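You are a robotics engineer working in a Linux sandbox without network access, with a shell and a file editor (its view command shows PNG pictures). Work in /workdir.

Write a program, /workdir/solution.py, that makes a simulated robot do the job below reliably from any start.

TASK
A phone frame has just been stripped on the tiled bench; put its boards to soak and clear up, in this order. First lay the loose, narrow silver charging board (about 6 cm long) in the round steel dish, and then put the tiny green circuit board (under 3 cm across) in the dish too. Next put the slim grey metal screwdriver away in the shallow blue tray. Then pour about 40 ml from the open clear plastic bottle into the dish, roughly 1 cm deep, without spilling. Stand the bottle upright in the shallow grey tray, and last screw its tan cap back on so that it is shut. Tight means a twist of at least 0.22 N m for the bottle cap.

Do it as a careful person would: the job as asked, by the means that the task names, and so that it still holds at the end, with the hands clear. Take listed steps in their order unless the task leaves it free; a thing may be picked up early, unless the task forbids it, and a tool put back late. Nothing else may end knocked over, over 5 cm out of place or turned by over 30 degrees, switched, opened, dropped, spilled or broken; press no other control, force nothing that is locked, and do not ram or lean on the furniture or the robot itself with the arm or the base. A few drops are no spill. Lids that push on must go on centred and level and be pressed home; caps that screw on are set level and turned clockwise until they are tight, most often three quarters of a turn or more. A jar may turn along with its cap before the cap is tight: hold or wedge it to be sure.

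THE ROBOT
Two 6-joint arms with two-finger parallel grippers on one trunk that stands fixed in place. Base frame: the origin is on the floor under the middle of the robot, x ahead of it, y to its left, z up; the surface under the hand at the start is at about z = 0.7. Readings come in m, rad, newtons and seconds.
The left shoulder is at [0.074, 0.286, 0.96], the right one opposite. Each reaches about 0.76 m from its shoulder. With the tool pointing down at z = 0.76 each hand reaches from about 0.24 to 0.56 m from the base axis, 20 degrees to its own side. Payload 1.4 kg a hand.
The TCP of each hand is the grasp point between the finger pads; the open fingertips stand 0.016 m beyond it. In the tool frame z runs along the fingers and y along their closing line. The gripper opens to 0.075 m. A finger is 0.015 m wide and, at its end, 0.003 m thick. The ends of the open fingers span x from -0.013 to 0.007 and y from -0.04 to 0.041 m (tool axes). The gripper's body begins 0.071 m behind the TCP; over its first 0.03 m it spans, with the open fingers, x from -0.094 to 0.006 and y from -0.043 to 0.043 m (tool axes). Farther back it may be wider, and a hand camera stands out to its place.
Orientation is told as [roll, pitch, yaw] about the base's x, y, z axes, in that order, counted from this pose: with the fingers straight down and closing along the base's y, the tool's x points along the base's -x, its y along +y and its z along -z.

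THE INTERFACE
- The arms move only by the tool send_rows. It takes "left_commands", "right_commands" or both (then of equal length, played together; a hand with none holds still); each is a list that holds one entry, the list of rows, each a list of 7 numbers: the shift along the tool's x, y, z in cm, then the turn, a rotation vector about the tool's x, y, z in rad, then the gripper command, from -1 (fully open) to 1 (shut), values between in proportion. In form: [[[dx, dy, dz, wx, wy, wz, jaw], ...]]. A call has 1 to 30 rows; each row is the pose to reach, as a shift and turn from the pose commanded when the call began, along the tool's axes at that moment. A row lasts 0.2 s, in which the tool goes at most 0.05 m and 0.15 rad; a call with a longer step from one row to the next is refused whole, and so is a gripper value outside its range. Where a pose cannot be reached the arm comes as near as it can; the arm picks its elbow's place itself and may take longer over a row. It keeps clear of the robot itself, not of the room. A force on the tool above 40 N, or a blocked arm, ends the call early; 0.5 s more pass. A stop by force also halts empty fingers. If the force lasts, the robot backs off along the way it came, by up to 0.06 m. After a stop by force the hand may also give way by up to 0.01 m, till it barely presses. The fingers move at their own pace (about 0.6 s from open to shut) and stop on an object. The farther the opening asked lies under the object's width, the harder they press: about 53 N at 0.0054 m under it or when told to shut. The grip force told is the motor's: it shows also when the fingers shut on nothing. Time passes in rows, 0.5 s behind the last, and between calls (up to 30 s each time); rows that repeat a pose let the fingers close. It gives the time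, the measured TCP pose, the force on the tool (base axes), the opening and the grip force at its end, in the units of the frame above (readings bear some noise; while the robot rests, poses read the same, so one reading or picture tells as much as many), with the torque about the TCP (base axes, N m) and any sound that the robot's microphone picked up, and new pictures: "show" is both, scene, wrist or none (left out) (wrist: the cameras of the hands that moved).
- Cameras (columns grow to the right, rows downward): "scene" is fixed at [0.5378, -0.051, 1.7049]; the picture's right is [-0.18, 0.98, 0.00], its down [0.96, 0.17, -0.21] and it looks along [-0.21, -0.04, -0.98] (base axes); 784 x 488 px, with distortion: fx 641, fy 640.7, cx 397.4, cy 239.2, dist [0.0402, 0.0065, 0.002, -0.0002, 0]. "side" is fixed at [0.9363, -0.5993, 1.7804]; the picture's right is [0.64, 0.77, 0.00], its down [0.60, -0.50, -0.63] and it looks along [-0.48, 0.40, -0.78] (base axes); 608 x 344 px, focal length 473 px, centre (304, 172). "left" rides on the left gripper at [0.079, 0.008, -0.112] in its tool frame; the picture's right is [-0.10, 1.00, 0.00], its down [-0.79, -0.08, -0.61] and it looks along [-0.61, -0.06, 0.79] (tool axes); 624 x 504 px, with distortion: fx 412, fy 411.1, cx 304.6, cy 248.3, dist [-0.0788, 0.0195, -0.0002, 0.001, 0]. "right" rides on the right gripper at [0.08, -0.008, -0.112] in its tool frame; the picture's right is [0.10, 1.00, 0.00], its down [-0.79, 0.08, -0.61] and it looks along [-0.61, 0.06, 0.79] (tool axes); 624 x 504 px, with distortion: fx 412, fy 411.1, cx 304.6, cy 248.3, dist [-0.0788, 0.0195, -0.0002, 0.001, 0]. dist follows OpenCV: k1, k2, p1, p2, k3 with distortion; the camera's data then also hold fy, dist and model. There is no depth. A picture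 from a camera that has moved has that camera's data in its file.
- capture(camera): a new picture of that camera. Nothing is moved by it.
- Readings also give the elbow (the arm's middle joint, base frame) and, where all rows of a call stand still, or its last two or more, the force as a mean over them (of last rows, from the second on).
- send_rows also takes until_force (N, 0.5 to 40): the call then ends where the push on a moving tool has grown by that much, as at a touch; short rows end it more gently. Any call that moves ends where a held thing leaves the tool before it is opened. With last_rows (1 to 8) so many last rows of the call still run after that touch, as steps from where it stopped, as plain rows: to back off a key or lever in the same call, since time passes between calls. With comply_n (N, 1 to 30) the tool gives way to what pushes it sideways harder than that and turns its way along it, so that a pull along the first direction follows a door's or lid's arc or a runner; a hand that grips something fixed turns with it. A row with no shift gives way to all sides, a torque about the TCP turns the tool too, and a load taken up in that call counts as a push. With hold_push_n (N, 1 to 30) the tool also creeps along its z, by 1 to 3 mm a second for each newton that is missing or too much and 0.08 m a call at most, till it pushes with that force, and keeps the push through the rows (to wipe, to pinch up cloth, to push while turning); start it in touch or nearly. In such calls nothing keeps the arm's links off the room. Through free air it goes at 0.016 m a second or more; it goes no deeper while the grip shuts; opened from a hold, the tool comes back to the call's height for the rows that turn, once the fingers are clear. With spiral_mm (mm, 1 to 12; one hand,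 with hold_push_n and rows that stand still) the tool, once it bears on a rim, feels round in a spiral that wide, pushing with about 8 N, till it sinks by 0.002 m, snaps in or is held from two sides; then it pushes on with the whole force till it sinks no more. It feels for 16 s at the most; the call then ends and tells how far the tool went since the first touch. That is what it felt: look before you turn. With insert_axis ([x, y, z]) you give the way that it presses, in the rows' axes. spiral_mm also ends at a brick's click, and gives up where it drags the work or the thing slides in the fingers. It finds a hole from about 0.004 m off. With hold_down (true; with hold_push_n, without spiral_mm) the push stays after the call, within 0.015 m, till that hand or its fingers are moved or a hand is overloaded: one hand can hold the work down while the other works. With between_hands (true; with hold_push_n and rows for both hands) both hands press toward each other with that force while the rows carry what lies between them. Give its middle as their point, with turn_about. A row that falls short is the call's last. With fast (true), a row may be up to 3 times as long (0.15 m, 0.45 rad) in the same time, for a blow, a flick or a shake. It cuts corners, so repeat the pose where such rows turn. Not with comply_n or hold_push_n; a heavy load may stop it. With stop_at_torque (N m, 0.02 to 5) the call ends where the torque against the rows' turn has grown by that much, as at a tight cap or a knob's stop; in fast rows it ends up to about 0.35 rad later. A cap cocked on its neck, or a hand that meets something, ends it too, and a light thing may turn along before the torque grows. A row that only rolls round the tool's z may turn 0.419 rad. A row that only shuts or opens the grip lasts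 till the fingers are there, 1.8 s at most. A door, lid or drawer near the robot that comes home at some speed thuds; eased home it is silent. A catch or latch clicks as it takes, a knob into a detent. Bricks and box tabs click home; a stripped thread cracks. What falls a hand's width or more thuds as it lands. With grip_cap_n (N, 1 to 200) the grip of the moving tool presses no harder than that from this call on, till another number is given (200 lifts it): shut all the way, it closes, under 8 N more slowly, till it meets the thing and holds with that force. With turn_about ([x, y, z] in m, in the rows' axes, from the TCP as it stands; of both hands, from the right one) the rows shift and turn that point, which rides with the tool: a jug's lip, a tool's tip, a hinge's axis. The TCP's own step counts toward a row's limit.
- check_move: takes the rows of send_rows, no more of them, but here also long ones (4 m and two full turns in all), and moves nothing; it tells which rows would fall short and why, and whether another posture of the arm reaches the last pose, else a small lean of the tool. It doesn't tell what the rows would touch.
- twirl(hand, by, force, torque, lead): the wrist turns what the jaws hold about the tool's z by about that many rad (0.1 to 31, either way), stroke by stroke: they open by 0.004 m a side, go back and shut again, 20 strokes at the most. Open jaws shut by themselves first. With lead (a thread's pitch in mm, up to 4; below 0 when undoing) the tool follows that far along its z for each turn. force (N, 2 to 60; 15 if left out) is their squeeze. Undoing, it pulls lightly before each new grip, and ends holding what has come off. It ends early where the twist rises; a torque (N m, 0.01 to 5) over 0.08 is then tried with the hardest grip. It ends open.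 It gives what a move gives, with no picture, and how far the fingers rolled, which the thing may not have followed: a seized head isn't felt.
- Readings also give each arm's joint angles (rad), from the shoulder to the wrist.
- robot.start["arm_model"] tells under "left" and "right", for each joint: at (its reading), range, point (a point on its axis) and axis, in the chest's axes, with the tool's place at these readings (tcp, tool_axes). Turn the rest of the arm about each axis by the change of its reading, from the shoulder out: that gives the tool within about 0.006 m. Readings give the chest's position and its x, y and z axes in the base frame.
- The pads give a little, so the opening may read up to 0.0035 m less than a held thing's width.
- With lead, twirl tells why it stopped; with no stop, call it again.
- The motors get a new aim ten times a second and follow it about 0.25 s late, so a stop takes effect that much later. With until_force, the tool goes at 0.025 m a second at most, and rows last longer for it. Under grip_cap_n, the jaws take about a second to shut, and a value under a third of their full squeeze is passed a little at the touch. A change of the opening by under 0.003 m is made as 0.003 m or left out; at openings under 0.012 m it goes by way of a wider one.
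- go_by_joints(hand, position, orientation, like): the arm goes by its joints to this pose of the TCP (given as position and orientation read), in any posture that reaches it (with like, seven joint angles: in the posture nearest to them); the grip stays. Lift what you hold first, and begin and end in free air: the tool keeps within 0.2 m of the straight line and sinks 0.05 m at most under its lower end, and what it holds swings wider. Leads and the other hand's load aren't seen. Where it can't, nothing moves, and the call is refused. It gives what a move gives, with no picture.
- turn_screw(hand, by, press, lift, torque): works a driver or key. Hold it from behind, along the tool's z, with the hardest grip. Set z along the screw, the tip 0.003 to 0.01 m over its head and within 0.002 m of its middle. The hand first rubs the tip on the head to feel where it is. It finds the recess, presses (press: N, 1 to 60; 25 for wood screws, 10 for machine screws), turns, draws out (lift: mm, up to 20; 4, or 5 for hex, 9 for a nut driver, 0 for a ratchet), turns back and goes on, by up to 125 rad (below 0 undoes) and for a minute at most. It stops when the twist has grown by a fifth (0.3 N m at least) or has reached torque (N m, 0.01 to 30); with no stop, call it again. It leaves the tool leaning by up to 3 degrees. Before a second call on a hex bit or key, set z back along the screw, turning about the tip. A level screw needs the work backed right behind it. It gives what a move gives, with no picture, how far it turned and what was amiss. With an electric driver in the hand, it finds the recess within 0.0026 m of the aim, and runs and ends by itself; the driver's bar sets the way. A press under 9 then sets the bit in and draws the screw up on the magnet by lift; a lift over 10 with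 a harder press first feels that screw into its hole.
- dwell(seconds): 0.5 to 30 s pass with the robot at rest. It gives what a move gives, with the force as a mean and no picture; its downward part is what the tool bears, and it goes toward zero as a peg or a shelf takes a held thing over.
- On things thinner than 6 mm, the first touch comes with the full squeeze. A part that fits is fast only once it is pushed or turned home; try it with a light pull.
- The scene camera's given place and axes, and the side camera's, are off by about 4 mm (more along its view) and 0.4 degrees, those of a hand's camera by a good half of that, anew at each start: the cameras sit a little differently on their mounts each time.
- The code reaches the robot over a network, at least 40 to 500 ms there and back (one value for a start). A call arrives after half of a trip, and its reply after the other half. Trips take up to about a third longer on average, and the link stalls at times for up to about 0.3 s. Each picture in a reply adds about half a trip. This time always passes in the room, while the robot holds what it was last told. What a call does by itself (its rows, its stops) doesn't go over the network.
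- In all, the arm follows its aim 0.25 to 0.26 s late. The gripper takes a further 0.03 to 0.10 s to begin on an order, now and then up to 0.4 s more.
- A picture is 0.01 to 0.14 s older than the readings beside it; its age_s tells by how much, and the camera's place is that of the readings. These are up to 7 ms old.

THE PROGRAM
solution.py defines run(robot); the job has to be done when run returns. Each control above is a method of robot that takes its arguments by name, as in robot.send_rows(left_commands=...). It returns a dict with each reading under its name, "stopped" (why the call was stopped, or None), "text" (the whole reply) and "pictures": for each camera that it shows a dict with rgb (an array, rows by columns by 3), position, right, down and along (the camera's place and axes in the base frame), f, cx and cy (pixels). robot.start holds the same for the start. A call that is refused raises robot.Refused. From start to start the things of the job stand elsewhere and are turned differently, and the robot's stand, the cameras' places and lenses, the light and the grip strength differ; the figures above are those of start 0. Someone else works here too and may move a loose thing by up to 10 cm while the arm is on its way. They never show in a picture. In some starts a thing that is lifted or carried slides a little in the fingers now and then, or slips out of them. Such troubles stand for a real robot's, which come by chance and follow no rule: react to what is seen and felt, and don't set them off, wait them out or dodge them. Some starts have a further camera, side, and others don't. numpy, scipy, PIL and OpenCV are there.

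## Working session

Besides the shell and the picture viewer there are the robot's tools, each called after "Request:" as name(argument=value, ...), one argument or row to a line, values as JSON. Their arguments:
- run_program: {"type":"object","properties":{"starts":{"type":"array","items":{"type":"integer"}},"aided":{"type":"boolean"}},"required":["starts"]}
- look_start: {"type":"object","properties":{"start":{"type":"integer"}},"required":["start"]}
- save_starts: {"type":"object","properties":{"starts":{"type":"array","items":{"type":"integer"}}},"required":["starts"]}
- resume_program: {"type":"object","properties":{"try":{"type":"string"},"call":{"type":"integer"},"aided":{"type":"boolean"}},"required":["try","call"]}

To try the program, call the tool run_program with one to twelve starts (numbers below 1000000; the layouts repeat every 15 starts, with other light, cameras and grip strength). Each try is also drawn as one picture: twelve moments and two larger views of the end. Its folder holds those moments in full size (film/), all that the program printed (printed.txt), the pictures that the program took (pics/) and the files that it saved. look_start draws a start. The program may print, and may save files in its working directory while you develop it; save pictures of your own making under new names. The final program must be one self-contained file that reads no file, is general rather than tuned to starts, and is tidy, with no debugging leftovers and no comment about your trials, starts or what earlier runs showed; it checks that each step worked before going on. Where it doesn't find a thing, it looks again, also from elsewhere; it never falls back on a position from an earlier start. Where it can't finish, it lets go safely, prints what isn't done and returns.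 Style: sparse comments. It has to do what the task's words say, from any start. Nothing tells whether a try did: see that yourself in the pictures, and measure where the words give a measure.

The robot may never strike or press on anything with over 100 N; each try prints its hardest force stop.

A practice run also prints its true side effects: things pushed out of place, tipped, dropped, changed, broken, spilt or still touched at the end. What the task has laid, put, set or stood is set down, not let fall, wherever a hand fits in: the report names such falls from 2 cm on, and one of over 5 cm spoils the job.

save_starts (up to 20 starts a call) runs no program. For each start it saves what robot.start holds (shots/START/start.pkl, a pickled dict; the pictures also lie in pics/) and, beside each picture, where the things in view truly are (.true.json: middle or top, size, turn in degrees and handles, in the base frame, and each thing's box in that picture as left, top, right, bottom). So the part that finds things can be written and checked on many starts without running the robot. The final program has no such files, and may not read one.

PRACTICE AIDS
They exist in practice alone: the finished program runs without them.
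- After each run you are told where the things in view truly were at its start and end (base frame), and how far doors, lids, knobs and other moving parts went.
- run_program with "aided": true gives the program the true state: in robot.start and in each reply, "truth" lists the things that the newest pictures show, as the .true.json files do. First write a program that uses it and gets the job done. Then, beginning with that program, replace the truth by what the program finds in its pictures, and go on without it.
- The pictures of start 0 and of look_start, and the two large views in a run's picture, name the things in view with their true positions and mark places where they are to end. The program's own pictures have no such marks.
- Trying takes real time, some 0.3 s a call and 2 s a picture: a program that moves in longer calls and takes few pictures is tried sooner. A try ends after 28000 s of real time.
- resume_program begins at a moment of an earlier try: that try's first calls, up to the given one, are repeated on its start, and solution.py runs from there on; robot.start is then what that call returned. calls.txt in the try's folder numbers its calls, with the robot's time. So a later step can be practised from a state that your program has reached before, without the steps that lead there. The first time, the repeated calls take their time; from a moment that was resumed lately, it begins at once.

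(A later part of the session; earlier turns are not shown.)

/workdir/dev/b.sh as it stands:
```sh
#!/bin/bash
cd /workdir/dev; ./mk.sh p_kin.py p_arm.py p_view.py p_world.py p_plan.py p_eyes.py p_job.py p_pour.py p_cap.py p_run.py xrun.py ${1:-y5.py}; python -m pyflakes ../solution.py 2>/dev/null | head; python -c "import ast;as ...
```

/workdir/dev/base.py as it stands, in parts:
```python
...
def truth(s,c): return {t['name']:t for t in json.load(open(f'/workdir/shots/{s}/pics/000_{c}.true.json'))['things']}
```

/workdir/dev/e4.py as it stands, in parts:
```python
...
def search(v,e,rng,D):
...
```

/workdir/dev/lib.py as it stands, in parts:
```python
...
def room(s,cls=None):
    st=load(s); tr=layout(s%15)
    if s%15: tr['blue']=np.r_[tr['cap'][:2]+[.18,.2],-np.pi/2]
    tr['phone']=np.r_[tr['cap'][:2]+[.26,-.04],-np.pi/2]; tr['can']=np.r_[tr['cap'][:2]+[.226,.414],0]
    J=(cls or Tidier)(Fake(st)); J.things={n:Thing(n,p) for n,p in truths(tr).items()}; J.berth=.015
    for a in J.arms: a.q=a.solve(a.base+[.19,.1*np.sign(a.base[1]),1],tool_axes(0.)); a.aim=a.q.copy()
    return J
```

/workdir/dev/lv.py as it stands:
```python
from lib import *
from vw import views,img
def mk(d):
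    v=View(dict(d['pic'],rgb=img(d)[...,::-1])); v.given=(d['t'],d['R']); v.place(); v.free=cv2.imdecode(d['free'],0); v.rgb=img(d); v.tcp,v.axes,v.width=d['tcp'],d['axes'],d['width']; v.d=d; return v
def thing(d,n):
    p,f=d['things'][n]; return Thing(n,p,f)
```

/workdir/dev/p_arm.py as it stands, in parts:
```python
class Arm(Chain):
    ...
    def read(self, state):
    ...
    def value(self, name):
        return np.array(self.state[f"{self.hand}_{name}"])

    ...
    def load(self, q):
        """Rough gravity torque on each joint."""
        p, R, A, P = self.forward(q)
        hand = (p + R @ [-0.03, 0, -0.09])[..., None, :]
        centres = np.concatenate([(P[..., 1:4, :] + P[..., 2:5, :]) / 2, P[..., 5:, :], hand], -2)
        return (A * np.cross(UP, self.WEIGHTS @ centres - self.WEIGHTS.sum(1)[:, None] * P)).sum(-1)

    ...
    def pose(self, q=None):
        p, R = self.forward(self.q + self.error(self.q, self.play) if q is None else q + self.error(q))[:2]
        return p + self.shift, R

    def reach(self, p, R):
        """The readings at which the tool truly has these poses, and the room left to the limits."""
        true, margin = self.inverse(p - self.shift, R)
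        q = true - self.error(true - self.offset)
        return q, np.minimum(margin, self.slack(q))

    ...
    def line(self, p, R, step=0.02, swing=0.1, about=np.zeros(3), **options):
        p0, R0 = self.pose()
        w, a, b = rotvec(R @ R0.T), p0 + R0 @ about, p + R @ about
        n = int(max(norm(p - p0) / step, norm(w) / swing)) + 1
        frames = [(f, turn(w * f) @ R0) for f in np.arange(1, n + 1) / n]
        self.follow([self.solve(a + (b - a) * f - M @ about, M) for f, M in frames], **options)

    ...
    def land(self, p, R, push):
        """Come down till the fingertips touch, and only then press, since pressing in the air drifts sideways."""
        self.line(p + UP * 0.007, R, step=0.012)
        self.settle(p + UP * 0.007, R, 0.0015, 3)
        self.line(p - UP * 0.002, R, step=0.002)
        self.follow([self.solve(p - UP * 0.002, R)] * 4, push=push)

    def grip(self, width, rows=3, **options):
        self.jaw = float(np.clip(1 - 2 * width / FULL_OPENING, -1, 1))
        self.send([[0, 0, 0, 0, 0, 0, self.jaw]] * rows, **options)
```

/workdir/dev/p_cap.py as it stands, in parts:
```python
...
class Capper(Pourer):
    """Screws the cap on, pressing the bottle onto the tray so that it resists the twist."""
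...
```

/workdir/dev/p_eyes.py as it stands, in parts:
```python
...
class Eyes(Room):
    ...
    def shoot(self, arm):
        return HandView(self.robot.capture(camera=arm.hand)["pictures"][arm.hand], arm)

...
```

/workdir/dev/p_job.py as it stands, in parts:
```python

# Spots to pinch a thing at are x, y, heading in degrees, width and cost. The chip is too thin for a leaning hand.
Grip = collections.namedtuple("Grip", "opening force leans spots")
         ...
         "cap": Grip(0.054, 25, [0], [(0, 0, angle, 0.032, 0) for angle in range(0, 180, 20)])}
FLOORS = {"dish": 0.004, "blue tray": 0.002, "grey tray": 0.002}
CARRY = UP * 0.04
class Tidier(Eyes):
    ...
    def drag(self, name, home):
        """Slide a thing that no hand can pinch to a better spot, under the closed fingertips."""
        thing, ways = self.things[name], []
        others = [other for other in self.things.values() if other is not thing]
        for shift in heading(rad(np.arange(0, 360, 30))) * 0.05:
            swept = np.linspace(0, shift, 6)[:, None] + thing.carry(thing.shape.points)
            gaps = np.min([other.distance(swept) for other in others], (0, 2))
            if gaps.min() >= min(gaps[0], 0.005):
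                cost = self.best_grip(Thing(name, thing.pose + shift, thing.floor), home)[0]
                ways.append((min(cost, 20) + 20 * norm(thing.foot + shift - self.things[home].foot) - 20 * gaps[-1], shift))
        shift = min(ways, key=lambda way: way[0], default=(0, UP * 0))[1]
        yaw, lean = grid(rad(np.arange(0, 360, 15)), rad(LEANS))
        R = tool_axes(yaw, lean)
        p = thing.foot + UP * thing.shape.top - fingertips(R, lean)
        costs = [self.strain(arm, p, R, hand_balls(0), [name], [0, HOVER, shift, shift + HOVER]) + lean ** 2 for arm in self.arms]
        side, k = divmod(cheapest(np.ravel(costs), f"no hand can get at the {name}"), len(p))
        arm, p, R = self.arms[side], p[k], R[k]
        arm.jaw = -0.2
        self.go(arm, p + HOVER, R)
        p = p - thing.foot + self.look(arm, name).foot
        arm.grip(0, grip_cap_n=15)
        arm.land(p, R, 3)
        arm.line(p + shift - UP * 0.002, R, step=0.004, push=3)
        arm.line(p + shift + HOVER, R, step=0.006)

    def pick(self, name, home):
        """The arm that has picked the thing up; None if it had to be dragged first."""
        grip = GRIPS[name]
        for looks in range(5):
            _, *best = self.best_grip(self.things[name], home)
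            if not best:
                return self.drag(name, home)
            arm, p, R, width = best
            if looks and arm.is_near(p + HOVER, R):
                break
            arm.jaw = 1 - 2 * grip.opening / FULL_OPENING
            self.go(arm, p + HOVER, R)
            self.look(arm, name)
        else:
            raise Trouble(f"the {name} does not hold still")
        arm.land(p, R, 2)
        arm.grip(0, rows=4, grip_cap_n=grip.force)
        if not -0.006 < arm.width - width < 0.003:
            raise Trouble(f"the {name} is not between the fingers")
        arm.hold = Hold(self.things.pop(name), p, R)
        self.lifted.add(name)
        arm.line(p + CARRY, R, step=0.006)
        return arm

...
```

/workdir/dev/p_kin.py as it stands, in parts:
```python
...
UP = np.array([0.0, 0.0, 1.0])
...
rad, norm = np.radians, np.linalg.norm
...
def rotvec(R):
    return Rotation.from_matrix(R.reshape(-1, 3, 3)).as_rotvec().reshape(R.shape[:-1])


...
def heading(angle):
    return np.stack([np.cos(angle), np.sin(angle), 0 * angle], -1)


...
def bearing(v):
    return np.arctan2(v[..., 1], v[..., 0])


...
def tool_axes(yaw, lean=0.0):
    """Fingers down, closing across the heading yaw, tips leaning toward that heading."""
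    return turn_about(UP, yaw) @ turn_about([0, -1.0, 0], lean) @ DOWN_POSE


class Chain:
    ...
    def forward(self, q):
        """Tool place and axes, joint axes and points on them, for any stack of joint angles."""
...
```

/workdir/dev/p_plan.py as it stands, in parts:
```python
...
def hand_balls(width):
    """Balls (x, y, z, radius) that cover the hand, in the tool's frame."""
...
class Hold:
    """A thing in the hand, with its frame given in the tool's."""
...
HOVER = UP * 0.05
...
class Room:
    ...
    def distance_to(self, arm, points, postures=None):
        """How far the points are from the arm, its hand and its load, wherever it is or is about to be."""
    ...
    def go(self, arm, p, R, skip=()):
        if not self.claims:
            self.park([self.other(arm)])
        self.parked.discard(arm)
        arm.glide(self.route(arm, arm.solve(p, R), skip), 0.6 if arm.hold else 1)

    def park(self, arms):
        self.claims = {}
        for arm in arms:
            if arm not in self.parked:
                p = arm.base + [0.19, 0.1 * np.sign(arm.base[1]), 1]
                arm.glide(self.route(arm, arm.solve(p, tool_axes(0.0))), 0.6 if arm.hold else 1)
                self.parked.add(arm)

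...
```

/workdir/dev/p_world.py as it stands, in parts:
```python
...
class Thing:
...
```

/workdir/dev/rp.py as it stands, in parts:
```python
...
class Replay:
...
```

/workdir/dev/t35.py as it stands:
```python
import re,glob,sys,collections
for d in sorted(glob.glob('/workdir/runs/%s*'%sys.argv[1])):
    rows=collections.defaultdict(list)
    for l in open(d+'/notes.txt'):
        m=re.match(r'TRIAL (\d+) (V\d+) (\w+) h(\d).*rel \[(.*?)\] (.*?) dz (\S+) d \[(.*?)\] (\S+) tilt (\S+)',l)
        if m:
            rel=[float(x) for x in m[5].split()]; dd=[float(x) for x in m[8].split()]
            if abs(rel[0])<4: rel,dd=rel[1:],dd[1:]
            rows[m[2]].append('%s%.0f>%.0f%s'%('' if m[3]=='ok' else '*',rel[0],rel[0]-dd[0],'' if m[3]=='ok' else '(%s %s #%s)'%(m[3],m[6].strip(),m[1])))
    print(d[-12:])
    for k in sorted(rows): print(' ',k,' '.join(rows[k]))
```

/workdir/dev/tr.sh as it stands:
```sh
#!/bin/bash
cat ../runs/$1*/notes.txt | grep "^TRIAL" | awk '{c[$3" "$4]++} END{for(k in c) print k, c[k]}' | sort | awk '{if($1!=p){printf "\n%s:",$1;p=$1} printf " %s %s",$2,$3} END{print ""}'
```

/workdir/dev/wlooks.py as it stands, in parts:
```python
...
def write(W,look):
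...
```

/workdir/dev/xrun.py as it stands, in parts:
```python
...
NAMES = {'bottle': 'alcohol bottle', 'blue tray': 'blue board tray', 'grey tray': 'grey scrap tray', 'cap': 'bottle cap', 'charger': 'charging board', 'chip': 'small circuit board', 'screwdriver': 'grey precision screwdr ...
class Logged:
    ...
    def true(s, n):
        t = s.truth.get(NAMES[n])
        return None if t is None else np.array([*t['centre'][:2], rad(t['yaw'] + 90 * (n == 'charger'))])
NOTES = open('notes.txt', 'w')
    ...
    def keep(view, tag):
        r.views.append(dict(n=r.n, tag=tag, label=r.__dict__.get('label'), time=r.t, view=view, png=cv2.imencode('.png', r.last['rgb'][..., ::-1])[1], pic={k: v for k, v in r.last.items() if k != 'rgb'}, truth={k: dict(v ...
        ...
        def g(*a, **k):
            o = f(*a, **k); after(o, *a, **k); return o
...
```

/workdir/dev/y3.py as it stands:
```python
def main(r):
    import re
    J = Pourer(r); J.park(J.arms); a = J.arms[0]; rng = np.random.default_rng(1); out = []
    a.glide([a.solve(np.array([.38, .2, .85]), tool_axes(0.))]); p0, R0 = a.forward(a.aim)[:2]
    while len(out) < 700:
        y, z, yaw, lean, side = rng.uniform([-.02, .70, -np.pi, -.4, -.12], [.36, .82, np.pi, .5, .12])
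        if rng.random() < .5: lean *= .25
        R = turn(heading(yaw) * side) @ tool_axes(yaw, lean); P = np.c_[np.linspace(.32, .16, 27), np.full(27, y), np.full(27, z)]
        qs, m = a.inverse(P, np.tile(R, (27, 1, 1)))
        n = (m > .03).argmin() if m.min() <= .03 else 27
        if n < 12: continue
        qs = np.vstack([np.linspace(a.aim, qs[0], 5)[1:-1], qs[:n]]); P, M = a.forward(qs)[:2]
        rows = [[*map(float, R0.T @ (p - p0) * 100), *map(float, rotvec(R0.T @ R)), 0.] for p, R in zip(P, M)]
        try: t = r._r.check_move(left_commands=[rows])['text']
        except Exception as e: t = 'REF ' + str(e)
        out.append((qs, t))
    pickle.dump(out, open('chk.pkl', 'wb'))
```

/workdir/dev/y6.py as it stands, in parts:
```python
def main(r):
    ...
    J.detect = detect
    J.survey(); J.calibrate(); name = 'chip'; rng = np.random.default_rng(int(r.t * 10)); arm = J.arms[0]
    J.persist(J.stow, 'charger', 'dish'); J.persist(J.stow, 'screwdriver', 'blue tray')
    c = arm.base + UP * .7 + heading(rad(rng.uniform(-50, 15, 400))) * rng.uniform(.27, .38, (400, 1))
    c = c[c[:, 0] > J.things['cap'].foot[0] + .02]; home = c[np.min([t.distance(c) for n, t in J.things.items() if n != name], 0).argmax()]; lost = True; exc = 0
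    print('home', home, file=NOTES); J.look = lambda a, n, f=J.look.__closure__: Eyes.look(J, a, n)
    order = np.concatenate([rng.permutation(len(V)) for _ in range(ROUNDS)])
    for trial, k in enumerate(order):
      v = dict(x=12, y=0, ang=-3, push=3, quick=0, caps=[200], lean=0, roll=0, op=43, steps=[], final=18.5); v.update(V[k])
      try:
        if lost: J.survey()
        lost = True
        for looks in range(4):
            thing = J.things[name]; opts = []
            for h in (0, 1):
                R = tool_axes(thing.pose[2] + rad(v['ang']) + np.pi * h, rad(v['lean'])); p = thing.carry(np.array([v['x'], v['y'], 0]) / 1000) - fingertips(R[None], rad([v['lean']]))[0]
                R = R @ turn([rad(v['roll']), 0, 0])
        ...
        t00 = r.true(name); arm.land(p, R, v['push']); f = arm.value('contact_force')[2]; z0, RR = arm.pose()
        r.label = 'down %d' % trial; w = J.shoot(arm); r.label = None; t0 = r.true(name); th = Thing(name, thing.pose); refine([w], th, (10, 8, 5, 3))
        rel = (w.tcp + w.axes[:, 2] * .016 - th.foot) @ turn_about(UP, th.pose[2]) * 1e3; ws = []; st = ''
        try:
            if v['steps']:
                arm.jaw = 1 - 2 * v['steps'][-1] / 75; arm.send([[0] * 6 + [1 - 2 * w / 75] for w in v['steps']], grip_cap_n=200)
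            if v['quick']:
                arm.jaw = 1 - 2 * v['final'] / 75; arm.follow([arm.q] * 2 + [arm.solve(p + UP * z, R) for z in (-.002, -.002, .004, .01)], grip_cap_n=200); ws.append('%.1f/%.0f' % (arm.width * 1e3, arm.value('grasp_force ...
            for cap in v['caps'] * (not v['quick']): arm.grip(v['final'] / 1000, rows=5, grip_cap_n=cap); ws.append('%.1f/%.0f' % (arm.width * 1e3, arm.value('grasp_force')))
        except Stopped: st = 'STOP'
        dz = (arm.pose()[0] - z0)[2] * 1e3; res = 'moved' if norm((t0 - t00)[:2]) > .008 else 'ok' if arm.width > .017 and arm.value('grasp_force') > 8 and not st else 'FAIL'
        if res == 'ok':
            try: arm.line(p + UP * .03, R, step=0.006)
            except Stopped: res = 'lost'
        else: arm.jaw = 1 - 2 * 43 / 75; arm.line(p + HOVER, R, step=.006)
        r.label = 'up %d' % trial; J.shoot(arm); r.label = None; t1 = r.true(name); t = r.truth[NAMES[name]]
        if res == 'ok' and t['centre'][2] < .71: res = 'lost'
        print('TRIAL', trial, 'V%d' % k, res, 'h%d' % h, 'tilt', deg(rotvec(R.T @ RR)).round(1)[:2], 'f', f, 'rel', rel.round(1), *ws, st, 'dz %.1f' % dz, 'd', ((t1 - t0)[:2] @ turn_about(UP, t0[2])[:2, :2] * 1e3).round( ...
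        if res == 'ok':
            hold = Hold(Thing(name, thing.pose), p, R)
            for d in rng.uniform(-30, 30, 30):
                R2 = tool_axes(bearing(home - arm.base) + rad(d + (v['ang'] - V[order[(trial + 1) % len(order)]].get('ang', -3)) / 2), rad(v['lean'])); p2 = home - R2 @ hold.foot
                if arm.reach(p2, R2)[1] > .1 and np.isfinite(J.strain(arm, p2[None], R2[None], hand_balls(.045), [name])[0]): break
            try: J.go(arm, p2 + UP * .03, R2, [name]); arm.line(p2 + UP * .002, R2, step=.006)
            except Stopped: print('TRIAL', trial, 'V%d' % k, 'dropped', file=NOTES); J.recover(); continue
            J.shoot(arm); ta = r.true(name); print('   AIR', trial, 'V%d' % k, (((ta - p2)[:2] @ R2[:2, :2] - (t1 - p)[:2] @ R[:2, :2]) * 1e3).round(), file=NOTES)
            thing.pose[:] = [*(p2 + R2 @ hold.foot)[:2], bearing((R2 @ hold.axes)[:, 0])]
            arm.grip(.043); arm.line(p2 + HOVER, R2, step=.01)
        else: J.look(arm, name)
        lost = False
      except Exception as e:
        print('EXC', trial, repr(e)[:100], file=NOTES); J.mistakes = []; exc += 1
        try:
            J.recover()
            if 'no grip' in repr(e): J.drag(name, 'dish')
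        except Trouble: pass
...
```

```bash
cd /workdir/dev; ./tr.sh 041; python t35.py 041; grep -h EXC ../runs/041*/notes.txt | wc -l; grep -h AIR ../runs/041*/notes.txt | awk '{$1="";$2="";print}' | sort | tr -d '\n' | tr -s ' '
```

```text
V0: FAIL 3 ok 10
V1: FAIL 6 lost 1 ok 6
V2: FAIL 12 ok 1
V3: FAIL 10 ok 2
V4: FAIL 7 lost 1 ok 5
041_start217
  V0 12>5 13>7 *13>14(FAIL 18.7/0 #13) 11>-2 *11>-17(FAIL 18.7/0 #23) 12>11 14>10
  V1 12>8 *12>-16(FAIL 18.7/0 #7) 12>5 *8>-21(FAIL 18.7/0 #15) *12>12(FAIL 18.7/0 #20) 11>3 12>12
  V2 *-3>-19(FAIL 23.8/0 #3) *-4>-16(FAIL 23.8/0 #9) *-2>-15(FAIL 24.1/0 #11) *-2>-14(FAIL 23.8/0 #19) -3>-4 *-3>-14(FAIL 23.8/0 #28) *-1>-15(FAIL 23.8/0 #31)
  V3 *-6>-18(FAIL 23.8/0 #2) *-6>-15(FAIL 23.8/0 #6) *-4>-18(FAIL 22.0/0 #14) *-5>-16(FAIL 23.8/0 #17) *-5>-19(FAIL 23.8/0 #24) *-7>-17(FAIL 22.7/0 #25) *-5>-13(FAIL 23.8/0 #32)
  V4 *16>5(FAIL STOP #1) 15>2 *16>9(FAIL 18.7/0 #10) 13>10 15>12 15>11 *16>-263(lost 20.9/15 #34)
041_start219
  V0 12>16 12>8 12>2 11>5 10>4 *16>-31(FAIL STOP #25)
  V1 13>7 *14>1(lost 22.1/22 #6) *11>4(FAIL STOP #11) 12>8 *14>-3(FAIL 18.7/0 #24) *12>-402(FAIL 18.4/0 #28)
  V2 *-5>-8(FAIL 24.1/2 #2) *-3>-17(FAIL 22.9/0 #8) *-2>-12(FAIL 24.0/0 #10) *-4>-19(FAIL 23.8/0 #16) *-4>-16(FAIL 23.8/0 #23) *-4>-17(FAIL 23.7/0 #26)
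  V3 *-5>-14(FAIL 22.9/0 #3) *-7>-17(FAIL 22.9/0 #7) -6>-8 *-7>-19(FAIL 23.8/0 #17) -7>-9
  V4 *18>27(FAIL 18.7/0 #1) *15>22(FAIL 18.9/0 #9) *16>27(FAIL 18.9/0 #12) *14>11(FAIL 18.7/0 #18) 14>5 *14>13(FAIL 18.6/0 #27)
6
 V0 [ 1. -0.] V0 [ 6. -1.] V0 [-1. -2.] V0 [-1. 1.] V0 [-2. -3.] V0 [-2. 5.] V0 [-7. -4.] V0 [1. 1.] V0 [3. 1.] V0 [4. 5.] V1 [ 3. -2.] V1 [-1. 1.] V1 [-3. -3.] V1 [-3. 1.] V1 [-5. -0.] V1 [-6. -1.] V2 [-0. -2.] V3 [ 0. -0.] V3 [-2. -4.] V4 [ 5. -4.] V4 [-1. -0.] V4 [-3. 3.] V4 [-5. -3.] V4 [8. 2.]
```

```bash
cd /workdir/dev; python - <<'E'
s=open('y6.py').read()
s=s[:s.index("V = [")]+"""V = [dict(steps=[27, 27], caps=[6], final=17, push=.5), dict(steps=[27, 27], caps=[10], final=17, push=2, ang=-6.5, after=4), dict(steps=[27, 27], caps=[6], final=17, push=.5, ang=-6.5), dict(ang=-6.5), dict(caps=[10], final=17, push=2, ang=-10, after=4)]
ROUNDS = 7
"""
s=s.replace("quick=0,","quick=0, after=None,").replace("rows=5, grip_cap_n=cap","rows=8, grip_cap_n=cap")
s=s.replace("arm.value('grasp_force') > 8 and","arm.width > .0205 and")
s=s.replace("try: arm.line(p + UP * .03, R, step=0.006)","try: arm.line(p + UP * .03, R, step=0.006, **({'grip_cap_n': v['after']} if v['after'] else {}))")
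s=s.replace("            J.shoot(arm); ta = r.true(name); print('   AIR', trial, 'V%d' % k, (((ta - p2)[:2] @ R2[:2, :2] - (t1 - p)[:2] @ R[:2, :2]) * 1e3).round(), file=NOTES)\n","")
s=s.replace("            hold = Hold(Thing(name, thing.pose), p, R)\n","            hold = Hold(Thing(name, thing.pose), p, R); r.dwell(seconds=5); J.shoot(arm); t2 = r.truth[NAMES[name]]; print('   AIR', trial, 'V%d' % k, '%.0f/%.0f/%d>%d' % (norm(np.subtract(t2['centre'], t['centre'])) * 1e3, arm.value('grasp_force'), t['tilt'], t2['tilt']), file=NOTES)\n")
s=s.replace("arm.grip(.043);","arm.grip(.043, grip_cap_n=200);").replace("else: arm.jaw = 1 - 2 * 43 / 75; arm.line(p + HOVER, R, step=.006)","else: arm.jaw = 1 - 2 * 43 / 75; arm.line(p + HOVER, R, step=.006, grip_cap_n=200)")
open('y6.py','w').write(s)
E
./b.sh y6.py; cat > tr.sh <<'E'
#!/bin/bash
cd /workdir/dev; cat ../runs/$1*/notes.txt | grep "^TRIAL" | awk '{c[$3" "$4]++} END{for(k in c) print k, c[k]}' | sort | awk '{if($1!=p){printf "\n%s:",$1;p=$1} printf " %s %s",$2,$3} END{print ""}'
python t35.py $1;  grep -h EXC ../runs/$1*/notes.txt | wc -l; grep -h AIR ../runs/$1*/notes.txt | sort -k3,3 | awk '{if($3!=p){printf "\n%s:",$3;p=$3} printf " %s",$4} END{print ""}'
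E
```

```text
(no output)
```

Request:
run_program(
  starts=[217,219],
  aided=true,
)

```text
start 217: the program ran to its end; ended at 1123 s after 580 calls; force stops 0; side effects: none; picture: runs/042_start217/film.png
truly, at the start (base frame, m): charging board middle [0.254, 0.147, 0.702], turned 23.0 degrees; dish top [0.436, -0.008, 0.704], turned 161.0 degrees; small circuit board middle [0.376, 0.206, 0.701], turned -143.0 degrees; steel alcohol dish middle [0.436, -0.008, 0.716], turned 161.0 degrees; grey precision screwdriver middle [0.227, 0.285, 0.704], turned -103.0 degrees; board tray top [0.47, 0.24, 0.702], turned -90.0 degrees; alcohol bottle middle [0.534, -0.159, 0.778], turned -119.0 degrees; scrap tray top [0.256, -0.158, 0.702], turned 76.0 degrees; grey scrap tray middle [0.256, -0.158, 0.712], turned 76.0 degrees; bottle cap middle [0.29, 0.04, 0.711], turned -90.0 degrees; blue board tray middle [0.47, 0.24, 0.712], turned -90.0 degrees; foil tape strip middle [0.534, 0.038, 0.702], turned -90.0 degrees; stripped phone frame middle [0.55, 0.0, 0.703], turned -90.0 degrees; foil tape tail middle [0.554, 0.038, 0.702], turned to -0.2 degrees (shut 0.0, open 100.0); foil tape tail middle [0.57, 0.038, 0.702], turned to 0.2 degrees (shut 0.0, open 100.0); empty red can middle [0.516, 0.454, 0.768], turned -132.0 degrees
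truly, at the end (base frame, m): charging board middle [0.435, -0.006, 0.706], turned -40.0 degrees; dish top [0.438, -0.009, 0.704], turned 161.0 degrees; small circuit board middle [0.283, 0.177, 0.701], turned -165.0 degrees; steel alcohol dish middle [0.438, -0.009, 0.716], turned 161.0 degrees; grey precision screwdriver middle [0.465, 0.239, 0.706], turned -110.0 degrees; board tray top [0.469, 0.24, 0.702], turned -90.0 degrees; alcohol bottle middle [0.534, -0.159, 0.778], turned -119.0 degrees; scrap tray top [0.256, -0.158, 0.702], turned 76.0 degrees; bottle cap middle [0.29, 0.04, 0.711], turned -90.0 degrees; blue board tray middle [0.469, 0.24, 0.712], turned -90.0 degrees; foil tape strip middle [0.534, 0.038, 0.702], turned -90.0 degrees; foil tape tail middle [0.554, 0.038, 0.702], turned to -0.2 degrees (shut 0.0, open 100.0); glue crumb middle [0.511, 0.377, 0.701], turned 60.0 degrees; foil tape tail middle [0.57, 0.038, 0.702], turned to 0.2 degrees (shut 0.0, open 100.0); stripped phone frame middle [0.55, 0.0, 0.703], turned -90.0 degrees; grey scrap tray middle [0.256, -0.158, 0.712], turned 76.0 degrees
truly, parts that move: foil tape tail turns from 0 (shut) to 100 (open) degrees: -0.2 at the start, -0.2 to -0.2 on the way, -0.2 at the end; foil tape tail turns from 0 (shut) to 100 (open) degrees: 0.2 at the start, 0.2 to 0.2 on the way, 0.2 at the end; curved tweezers arm turns from 0 (shut) to 4 (open) degrees: -0 at the start, -0 to -0 on the way, -0 at the end; near board catch slides from 0 (shut) to 1 (open) mm: -0 at the start, -0 to -0 on the way, -0 at the end; far board catch slides from 0 (shut) to 1 (open) mm: -0 at the start, -0 to -0 on the way, -0 at the end; foil tape tail turns from 0 (shut) to 100 (open) degrees: -0.2 at the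 start, -0.2 to -0.2 on the way, -0.2 at the end

start 219: the program ran to its end; ended at 995 s after 591 calls; force stops 0; side effects: none; picture: runs/042_start219/film.png
truly, at the start (base frame, m): charging board middle [0.343, 0.098, 0.702], turned -170.0 degrees; dish top [0.452, -0.013, 0.704], turned -92.0 degrees; small circuit board middle [0.331, 0.276, 0.701], turned -65.0 degrees; steel alcohol dish middle [0.452, -0.013, 0.716], turned -92.0 degrees; grey precision screwdriver middle [0.409, 0.135, 0.704], turned 124.0 degrees; board tray top [0.52, 0.19, 0.702], turned -90.0 degrees; alcohol bottle middle [0.537, -0.345, 0.778], turned -128.0 degrees; scrap tray top [0.379, -0.233, 0.702], turned -109.0 degrees; bottle cap middle [0.34, -0.01, 0.711], turned -90.0 degrees; grey scrap tray middle [0.379, -0.233, 0.712], turned -109.0 degrees; foil tape strip middle [0.584, -0.012, 0.702], turned -90.0 degrees; blue board tray middle [0.52, 0.19, 0.712], turned -90.0 degrees; stripped phone frame middle [0.6, -0.05, 0.703], turned -90.0 degrees; foil tape tail middle [0.604, -0.012, 0.702], turned to -0.2 degrees (shut 0.0, open 100.0); foil tape tail middle [0.62, -0.012, 0.702], turned to 0.2 degrees (shut 0.0, open 100.0)
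truly, at the end (base frame, m): charging board middle [0.452, -0.014, 0.706], turned 140.0 degrees; dish top [0.452, -0.013, 0.704], turned -92.0 degrees; small circuit board middle [0.37, 0.375, 0.701], turned -135.0 degrees; steel alcohol dish middle [0.452, -0.013, 0.716], turned -92.0 degrees; grey precision screwdriver middle [0.518, 0.194, 0.706], turned 110.0 degrees; board tray top [0.52, 0.19, 0.702], turned -90.0 degrees; alcohol bottle middle [0.537, -0.345, 0.778], turned -128.0 degrees; scrap tray top [0.379, -0.233, 0.702], turned -109.0 degrees; empty red can middle [0.566, 0.404, 0.768], turned -132.0 degrees; blue board tray middle [0.52, 0.19, 0.712], turned -90.0 degrees; white backlight panel middle [0.667, 0.276, 0.713], turned -128.0 degrees; white tablet back cover middle [0.681, 0.322, 0.707], turned -89.0 degrees; half-peeled display middle [0.692, 0.304, 0.712], turned -122.0 degrees; small ivory phone shell middle [0.679, 0.251, 0.709], turned -95.0 degrees; grey scrap tray middle [0.379, -0.233, 0.712], turned -109.0 degrees; black phone back cover middle [0.709, 0.217, 0.702], turned -52.0 degrees
truly, parts that move: foil tape tail turns from 0 (shut) to 100 (open) degrees: -0.2 at the start, -0.2 to -0.2 on the way, -0.2 at the end; foil tape tail turns from 0 (shut) to 100 (open) degrees: 0.2 at the start, 0.2 to 0.2 on the way, 0.2 at the end; near board catch slides from 0 (shut) to 1 (open) mm: -0 at the start, -0 to -0 on the way, -0 at the end; foil tape tail turns from 0 (shut) to 100 (open) degrees: -0.2 at the start, -0.2 to -0.2 on the way, -0.2 at the end
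```

```bash
cd /workdir/dev; ./tr.sh 042
```

```text
V0: FAIL 8 lost 1 ok 4
V1: FAIL 2 lost 1 ok 9
V2: FAIL 3 lost 2 ok 8
V3: FAIL 2 ok 8
V4: FAIL 1 lost 1 ok 10
042_start217
  V0 *13>-19(FAIL 17.6/0 #1) *11>-21(FAIL 18.0/0 #9) *13>-18(FAIL 17.6/0 #14) 12>4 12>-0 12>13 *12>-14(FAIL 17.3/0 #30)
  V1 12>-5 *11>13(lost 22.3/8 #5) 12>8 14>6 13>9 12>4
  V2 9>-1 *12>-17(FAIL 18.4/0 #7) 13>2 12>9 12>8 *12>-14(FAIL 17.6/2 #34)
  V3 12>10 *11>8(FAIL 19.1/4 #24) 11>3 12>9
  V4 13>7 13>7 11>-5 12>3 *11>0(lost 22.0/13 #21) *13>-17(FAIL 16.9/2 #27)
042_start219
  V0 12>2 *14>13(FAIL 16.9/0 #13) *13>-47(FAIL STOP #19) *12>-18(FAIL STOP #20) *11>-10(lost 22.3/6 #25) *10>-26(FAIL 16.6/0 #32)
  V1 14>13 *14>-76(FAIL STOP #5) 13>15 14>12 *11>-19(FAIL STOP #27) 12>7
  V2 14>6 *14>13(lost 22.5/6 #8) 14>13 13>11 *14>13(lost 22.3/7 #23) 13>12 *14>-19(FAIL 18.3/0 #31)
  V3 *13>24(FAIL 18.1/0 #4) 13>9 13>7 12>10 11>6 9>2
  V4 13>13 12>7 12>5 12>2 12>1 11>5
10

V0: 0/9/2>2 0/10/2>2 0/6/1>1 0/11/4>4
V1: 1/8/7>7 0/6/9>9 0/9/2>2 1/6/0>0 1/6/7>7 1/6/1>1 1/6/2>2 1/6/3>3 1/7/5>5
V2: 0/8/2>2 0/11/7>7 0/8/3>3 1/5/2>2 1/9/5>5 1/8/3>3 0/6/5>5 1/8/5>5
V3: 0/22/2>2 1/23/1>1 0/20/4>4 1/23/11>11 0/20/3>3 0/20/6>6 0/22/9>9 1/22/7>7
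V4: 0/6/9>9 1/8/9>9 1/7/2>2 1/6/1>1 1/7/3>3 0/6/2>2 1/7/4>4 0/6/9>9 1/7/0>0 0/6/1>1
```

```bash
cd /workdir/dev; python - <<'E'
s=open('p_job.py').read()
old=s[s.index("# Spots to pinch"):s.index("FLOORS =")]
new='''# Spots to pinch a thing at are x, y, heading in degrees, width and cost. The chip is too thin for a leaning hand,
# and the fingers stop just under its width, since a harder pinch can shoot it away.
Grip = collections.namedtuple("Grip", "opening shut force leans spots")
LEANS = range(-32, 44, 4)
GRIPS = {"charger": Grip(0.034, 0, 25, LEANS, [(0, 0, 0, 0.016, 0)]),
         "chip": Grip(0.043, 0.0185, 200, [0], [(0.011, 0, angle, 0.0235, abs(angle + 7) / 20) for angle in (-13, -7, -1)]),
         "screwdriver": Grip(0.028, 0, 25, LEANS, [(-0.002, 0, 0, 0.008, 0)]),
         "cap": Grip(0.054, 0, 25, [0], [(0, 0, angle, 0.032, 0) for angle in range(0, 180, 20)])}
'''
s=s.replace(old,new).replace("""        arm.land(p, R, 2)
        arm.grip(0, rows=4, grip_cap_n=grip.force)
        if not -0.006 < arm.width - width < 0.003:""","""        arm.land(p, R, 3)
        arm.grip(grip.shut, rows=5, grip_cap_n=grip.force)
        if abs(arm.width - width) > 0.0035 or arm.value("grasp_force") < 6:""")
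open('p_job.py','w').write(s)
E
cat > t37.py <<'E'
from rp import *
r=Replay('037_start212'); J=Capper(r)
for n in (133,137,139,141,145,147):
    for a in J.arms: a.read(r.C[n-1][2]); a.faults[:]=0
    L,Rr=J.arms; b=hand_balls(round(Rr.width,3)); p,R=Rr.pose(); c=p+b[:,:3]@R.T; g=J.distance_to(L,c)-b[:,3]; k=g.argmin()
    b2=hand_balls(round(L.width,3)); p2,R2=L.pose(); c2=p2+b2[:,:3]@R2.T; g2=J.distance_to(Rr,c2)-b2[:,3]
    P=[a.forward(a.q)[3] for a in J.arms]
    print(n,r.C[n-1][0],'gap R-hand to L %.3f'%g.min(),b[k],'L-hand to R %.3f'%g2.min(),b2[g2.argmin()],p,p2)
E
OMP_NUM_THREADS=1 python t37.py; grep -rh "check_move" ../runs/*/printed.txt | head -3 | cut -c1-400; grep -l check_move *.py
```

```text
133 dwell gap R-hand to L 0.049 [-0.044  0.    -0.23   0.04 ] L-hand to R 0.039 [-0.083 -0.045 -0.083  0.017] [ 0.4887 -0.0609  0.7828] [0.5119 0.1231 0.8503]
137 send_rows gap R-hand to L 0.048 [-0.044  0.    -0.23   0.04 ] L-hand to R 0.037 [-0.0318 -0.0445 -0.03    0.007 ] [ 0.4886 -0.0607  0.7831] [0.5121 0.123  0.85  ]
139 send_rows gap R-hand to L 0.048 [-0.044  0.    -0.23   0.04 ] L-hand to R 0.037 [-0.0318 -0.0445 -0.03    0.007 ] [ 0.4886 -0.0606  0.7831] [0.5122 0.123  0.8498]
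141 send_rows gap R-hand to L 0.045 [-0.044  0.    -0.23   0.04 ] L-hand to R 0.036 [-0.0318 -0.0445 -0.03    0.007 ] [ 0.4886 -0.0606  0.7829] [0.5109 0.1225 0.8504]
145 send_rows gap R-hand to L 0.044 [-0.044  0.    -0.23   0.04 ] L-hand to R 0.033 [-0.0318 -0.0445 -0.03    0.007 ] [ 0.4888 -0.0604  0.7832] [0.5112 0.1191 0.8562]
147 send_rows gap R-hand to L 0.043 [-0.044  0.    -0.23   0.04 ] L-hand to R 0.033 [-0.0318 -0.0445 -0.03    0.007 ] [ 0.4888 -0.0604  0.7832] [0.5111 0.119  0.8563]
x9.py
y3.py
```

```bash
cd /workdir/dev; grep -h -B3 -A6 check_move y3.py | cut -c1-240; grep -h "short\|would" ../runs/02[0-3]*/notes.txt | head -3 | cut -c1-500
```

```text
        if n < 12: continue
        qs = np.vstack([np.linspace(a.aim, qs[0], 5)[1:-1], qs[:n]]); P, M = a.forward(qs)[:2]
        rows = [[*map(float, R0.T @ (p - p0) * 100), *map(float, rotvec(R0.T @ R)), 0.] for p, R in zip(P, M)]
        try: t = r._r.check_move(left_commands=[rows])['text']
        except Exception as e: t = 'REF ' + str(e)
        out.append((qs, t))
    pickle.dump(out, open('chk.pkl', 'wb'))
[131 296s] send_rows None ["left hand out of reach, approached as far as the arm can: row 24 (row 24: the arm would meet the robot's body; short by 0.007 m and 0.017 rad)"]
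```

```bash
cd /workdir/dev; cat > y7.py <<'E'
def main(r):
    J = Capper(r); L, Rr = J.arms; rng = np.random.default_rng(1); out = []
    for a in J.arms: a.faults[:] = 0
    J.berth = .03; J.park(J.arms)
    foot = np.array([.37, -.2, .80])
    for lean, dyaw, jaw in ((75, 10, -1), (85, 10, -1), (60, 10, -1), (0, 0, -1), (40, 30, -1)):
        R = tool_axes(bearing(foot - L.base) + rad(dyaw), rad(lean)); p = foot + UP * .095 if lean > 50 else np.array([.38, .02, .85])
        L.jaw = jaw; J.go(L, p, R); p, R = L.pose(); lq = L.q.copy()
        p0, R0 = Rr.forward(Rr.aim)[:2]
        for k in range(70):
            if lean > 50 and k < 22:
                M = tool_axes(bearing(foot - Rr.base) + rad(-105 + k * 10)); end = p + UP * .057; d = UP if k % 2 else heading(bearing(R[:, 2]))
            else:
                M = tool_axes(bearing(p - Rr.base) + rad(rng.uniform(-90, 90)), rad(rng.uniform(-10, 70))); d = rng.normal(size=3) + [0, -1, .7]; d /= norm(d); end = p - R[:, 2] * rng.uniform(0, .2) + d * rng.uniform(0, .08)
            P = end + d * np.linspace(.14, -.005, 30)[:, None]
            q, m = Rr.reach(P, np.tile(M, (30, 1, 1))); keep = m > .03
            if keep.sum() < 12: continue
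            rows = [[*map(float, R0.T @ (x - p0) * 100), *map(float, rotvec(R0.T @ M)), -.5] for x in P[keep]]
            try: t = r._r.check_move(right_commands=[rows])['text']
            except Exception as e: t = 'REF ' + str(e)
            out.append((lean, k, lq, q[keep], t))
        J.park([L])
    pickle.dump(out, open('chk.pkl', 'wb'))
E
./b.sh y7.py
```

```text
(no output)
```

Request:
run_program(
  starts=[211],
  aided=true,
)

```text
start 211: the program ran to its end; ended at 77 s after 309 calls; force stops 0; side effects: none; picture: runs/043_start211/film.png
truly, at the start (base frame, m): charging board middle [0.343, 0.184, 0.702], turned 65.0 degrees; dish top [0.42, 0.032, 0.704], turned -11.0 degrees; small circuit board middle [0.289, 0.127, 0.701], turned 68.0 degrees; steel alcohol dish middle [0.42, 0.032, 0.716], turned -11.0 degrees; grey precision screwdriver middle [0.245, 0.183, 0.704], turned -8.0 degrees; board tray top [0.47, 0.19, 0.702], turned -90.0 degrees; alcohol bottle middle [0.565, -0.203, 0.778], turned 98.0 degrees; scrap tray top [0.374, -0.211, 0.702], turned 143.0 degrees; bottle cap middle [0.29, -0.01, 0.711], turned -90.0 degrees; blue board tray middle [0.47, 0.19, 0.712], turned -90.0 degrees; grey scrap tray middle [0.374, -0.211, 0.712], turned 143.0 degrees; empty red can middle [0.516, 0.404, 0.768], turned -132.0 degrees; foil tape strip middle [0.534, -0.012, 0.702], turned -90.0 degrees; foil tape tail middle [0.554, -0.012, 0.702], turned to -0.2 degrees (shut 0.0, open 100.0); foil tape tail middle [0.57, -0.012, 0.702], turned to 0.2 degrees (shut 0.0, open 100.0); stripped phone frame middle [0.55, -0.05, 0.703], turned -90.0 degrees
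truly, at the end (base frame, m): charging board middle [0.343, 0.184, 0.702], turned 65.0 degrees; dish top [0.42, 0.032, 0.704], turned -11.0 degrees; small circuit board middle [0.289, 0.127, 0.701], turned 68.0 degrees; steel alcohol dish middle [0.42, 0.032, 0.716], turned -11.0 degrees; grey precision screwdriver middle [0.245, 0.183, 0.704], turned -8.0 degrees; board tray top [0.47, 0.19, 0.702], turned -90.0 degrees; alcohol bottle middle [0.565, -0.203, 0.778], turned 98.0 degrees; scrap tray top [0.374, -0.211, 0.702], turned 143.0 degrees; empty red can middle [0.516, 0.404, 0.768], turned -132.0 degrees; grey scrap tray middle [0.374, -0.211, 0.712], turned 143.0 degrees; blue board tray middle [0.47, 0.19, 0.712], turned -90.0 degrees; narrow charger lead tip middle [0.543, -0.493, 0.703], turned 179.0 degrees
truly, parts that move: foil tape tail turns from 0 (shut) to 100 (open) degrees: -0.2 at the start, -0.2 to -0.2 on the way, -0.2 at the end; foil tape tail turns from 0 (shut) to 100 (open) degrees: 0.2 at the start, 0.2 to 0.2 on the way, 0.2 at the end; foil tape tail turns from 0 (shut) to 100 (open) degrees: -0.2 at the start, -0.2 to -0.2 on the way, -0.2 at the end
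```

```bash
cd /workdir/dev; python - <<'E'
import pickle,glob
o=pickle.load(open(glob.glob('../runs/043*/chk.pkl')[0],'rb')); print(len(o))
for x in o[:4]+o[30:32]: print(x[0],x[1],len(x[3]),x[4][:420].replace('\n',' | '),'\n')
E
```

```text
297
75 0 30 every row is in reach 

75 1 15 every row is in reach 

75 2 30 every row is in reach 

75 3 14 every row is in reach 

75 31 30 right hand would fall short: row 28, 29, 30 (row 28: the arm would meet the other arm; short by 0.004 m and 0.0 rad; no clear posture reaches the last pose from here; it does with the tool turned by [0.07, 0.122, 0.227] rad about the base axes) 

75 32 30 every row is in reach 
```

```bash
cd /workdir/dev; cat > t38.py <<'E'
from lib import *
import glob,re
o=pickle.load(open(glob.glob('../runs/043*/chk.pkl')[0],'rb')); J=room(1,Capper); L,Rr=J.arms
for a in J.arms: a.faults[:]=0
L.state=dict(left_grip_width=.075); Rr.state=dict(right_grip_width=.056)
def gaps(lq,q):
    L.q=lq; Rr.q=q
    b=hand_balls(.056); p,R=Rr.pose(q); g=J.distance_to(L,p+b[:,:3]@R.T)-b[:,3]
    b2=hand_balls(.075); p2,R2=L.pose(lq); g2=J.distance_to(Rr,p2+b2[:,:3]@R2.T)-b2[:,3]
    return g.min(),b[g.argmin()],g2.min(),b2[g2.argmin()]
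if __name__=='__main__':
  ok=[];res=[]
  for lean,k,lq,Q,t in o:
    m=re.search(r'\(row (\d+): ([^;]*)',t)
    if lean>50 and k<22:
        g=gaps(lq,Q[int(m[1])-1] if m else Q[-1]); print('(%d %d %s %.0f)'%(lean,-105+k*10,'X' if m else 'ok',min(g[0],g[2])*1e3),end=' ')
    elif m and 'other arm' in m[2] and int(m[1])>1:
        g=gaps(lq,Q[int(m[1])-1]); res.append((min(g[0],g[2]),lean,g))
    elif not m: g=gaps(lq,Q[-1]); ok.append(min(g[0],g[2]))
  print(); print('ok min',np.sort(ok)[:20].round(3)); res.sort(key=lambda r:-r[0]); print(len(res),np.array([r[0] for r in res]).round(3))
  for r in res[:14]: print(r[1],'%.3f'%r[2][0],r[2][1].round(3),'%.3f'%r[2][2],r[2][3].round(3))
E
OMP_NUM_THREADS=1 python t38.py
```

```text
(75 -105 ok 10) (75 -95 ok 13) (75 -85 ok 12) (75 -75 ok 11) (75 -65 ok 6) (75 -55 ok 9) (75 -45 ok 8) (75 -35 ok 9) (75 -25 ok 7) (75 -15 ok 8) (75 -5 ok -2) (75 5 ok -2) (75 15 ok -9) (75 25 ok -6) (75 35 ok -14) (75 45 ok -11) (75 55 ok -22) (75 65 ok -20) (75 75 X -13) (75 85 X 11) (75 95 X -20) (75 105 X 9) (85 -105 ok 15) (85 -95 ok 14) (85 -85 ok 14) (85 -75 ok 14) (85 -65 ok 14) (85 -55 ok 12) (85 -45 ok 12) (85 -35 ok 12) (85 -25 ok 12) (85 -15 ok 14) (85 -5 ok 15) (85 5 ok 14) (85 15 ok 9) (85 25 ok 10) (85 35 ok 3) (85 45 ok 1) (85 55 ok -6) (85 65 ok -5) (85 75 ok -4) (85 85 ok -5) (85 95 ok -3) (85 105 ok 5) (60 -105 ok -9) (60 -95 X -6) (60 -85 X 14) (60 -75 X -1) (60 -65 X 14) (60 -55 X -7) (60 -45 X 14) (60 -35 X -7) (60 -25 ok -12) (60 -15 ok -9) (60 -5 ok -17) (60 5 X -14) (60 15 ok -16) (60 25 X -15) (60 35 ok -18) (60 45 X -14) (60 55 X -15) (60 65 X -13) (60 75 X -13) (60 85 X -9) (60 95 X -22) (60 105 X 1) 
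ok min [-0.028 -0.027 -0.026 -0.025 -0.025 -0.024 -0.024 -0.024 -0.023 -0.023 -0.022 -0.022 -0.022 -0.021 -0.021 -0.021 -0.02  -0.02  -0.019 -0.018]
127 [ 0.034  0.033  0.029  0.028  0.025  0.023  0.022  0.021  0.021  0.019  0.018  0.018  0.016  0.016  0.015  0.014  0.013  0.012  0.011  0.011  0.011  0.01   0.01   0.009
  0.009  0.009  0.008  0.008  0.007  0.007  0.006  0.006  0.006  0.006  0.006  0.005  0.004  0.003  0.003  0.003  0.003  0.003  0.002  0.001 -0.    -0.    -0.001 -0.001
 -0.001 -0.001 -0.002 -0.003 -0.003 -0.003 -0.003 -0.003 -0.003 -0.004 -0.004 -0.004 -0.005 -0.005 -0.005 -0.005 -0.006 -0.006 -0.007 -0.007 -0.007 -0.008 -0.008 -0.009
 -0.009 -0.009 -0.01  -0.01  -0.01  -0.01  -0.01  -0.01  -0.011 -0.011 -0.011 -0.012 -0.012 -0.013 -0.013 -0.013 -0.014 -0.014 -0.014 -0.014 -0.014 -0.014 -0.015 -0.015
 -0.015 -0.016 -0.017 -0.017 -0.017 -0.017 -0.018 -0.018 -0.018 -0.018 -0.018 -0.018 -0.018 -0.02  -0.02  -0.021 -0.022 -0.022 -0.023 -0.023 -0.024 -0.024 -0.024 -0.026
 -0.026 -0.028 -0.029 -0.03  -0.036 -0.039 -0.043]
0 0.034 [-0.005 -0.045 -0.083  0.017] 0.034 [-0.044  0.    -0.18   0.04 ]
0 0.033 [-0.01   0.03   0.005  0.002] 0.056 [-0.044  0.    -0.23   0.04 ]
60 0.029 [-0.042 -0.038 -0.048  0.01 ] 0.050 [-0.044  0.    -0.23   0.04 ]
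0 0.028 [-0.083  0.045 -0.083  0.017] 0.105 [-0.044  0.    -0.23   0.04 ]
40 0.025 [-0.003  0.03   0.014  0.002] 0.025 [-0.083 -0.045 -0.083  0.017]
0 0.023 [-0.031  0.045 -0.083  0.017] 0.056 [-0.044  0.    -0.18   0.04 ]
75 0.022 [-0.083  0.015 -0.083  0.017] 0.037 [-0.083 -0.045 -0.083  0.017]
75 0.021 [-0.024 -0.032 -0.016  0.004] 0.021 [-0.083 -0.045 -0.083  0.017]
0 0.021 [-0.083  0.045 -0.083  0.017] 0.028 [-0.083 -0.045 -0.083  0.017]
0 0.019 [-0.005  0.045 -0.083  0.017] 0.055 [-0.044  0.    -0.18   0.04 ]
40 0.018 [-0.005  0.045 -0.083  0.017] 0.044 [-0.083 -0.045 -0.083  0.017]
40 0.018 [-0.005 -0.045 -0.083  0.017] 0.018 [-0.044  0.    -0.23   0.04 ]
40 0.016 [-0.042  0.038 -0.048  0.01 ] 0.022 [-0.044  0.    -0.23   0.04 ]
40 0.016 [-0.031  0.045 -0.083  0.017] 0.016 [-0.044  0.    -0.23   0.04 ]
```

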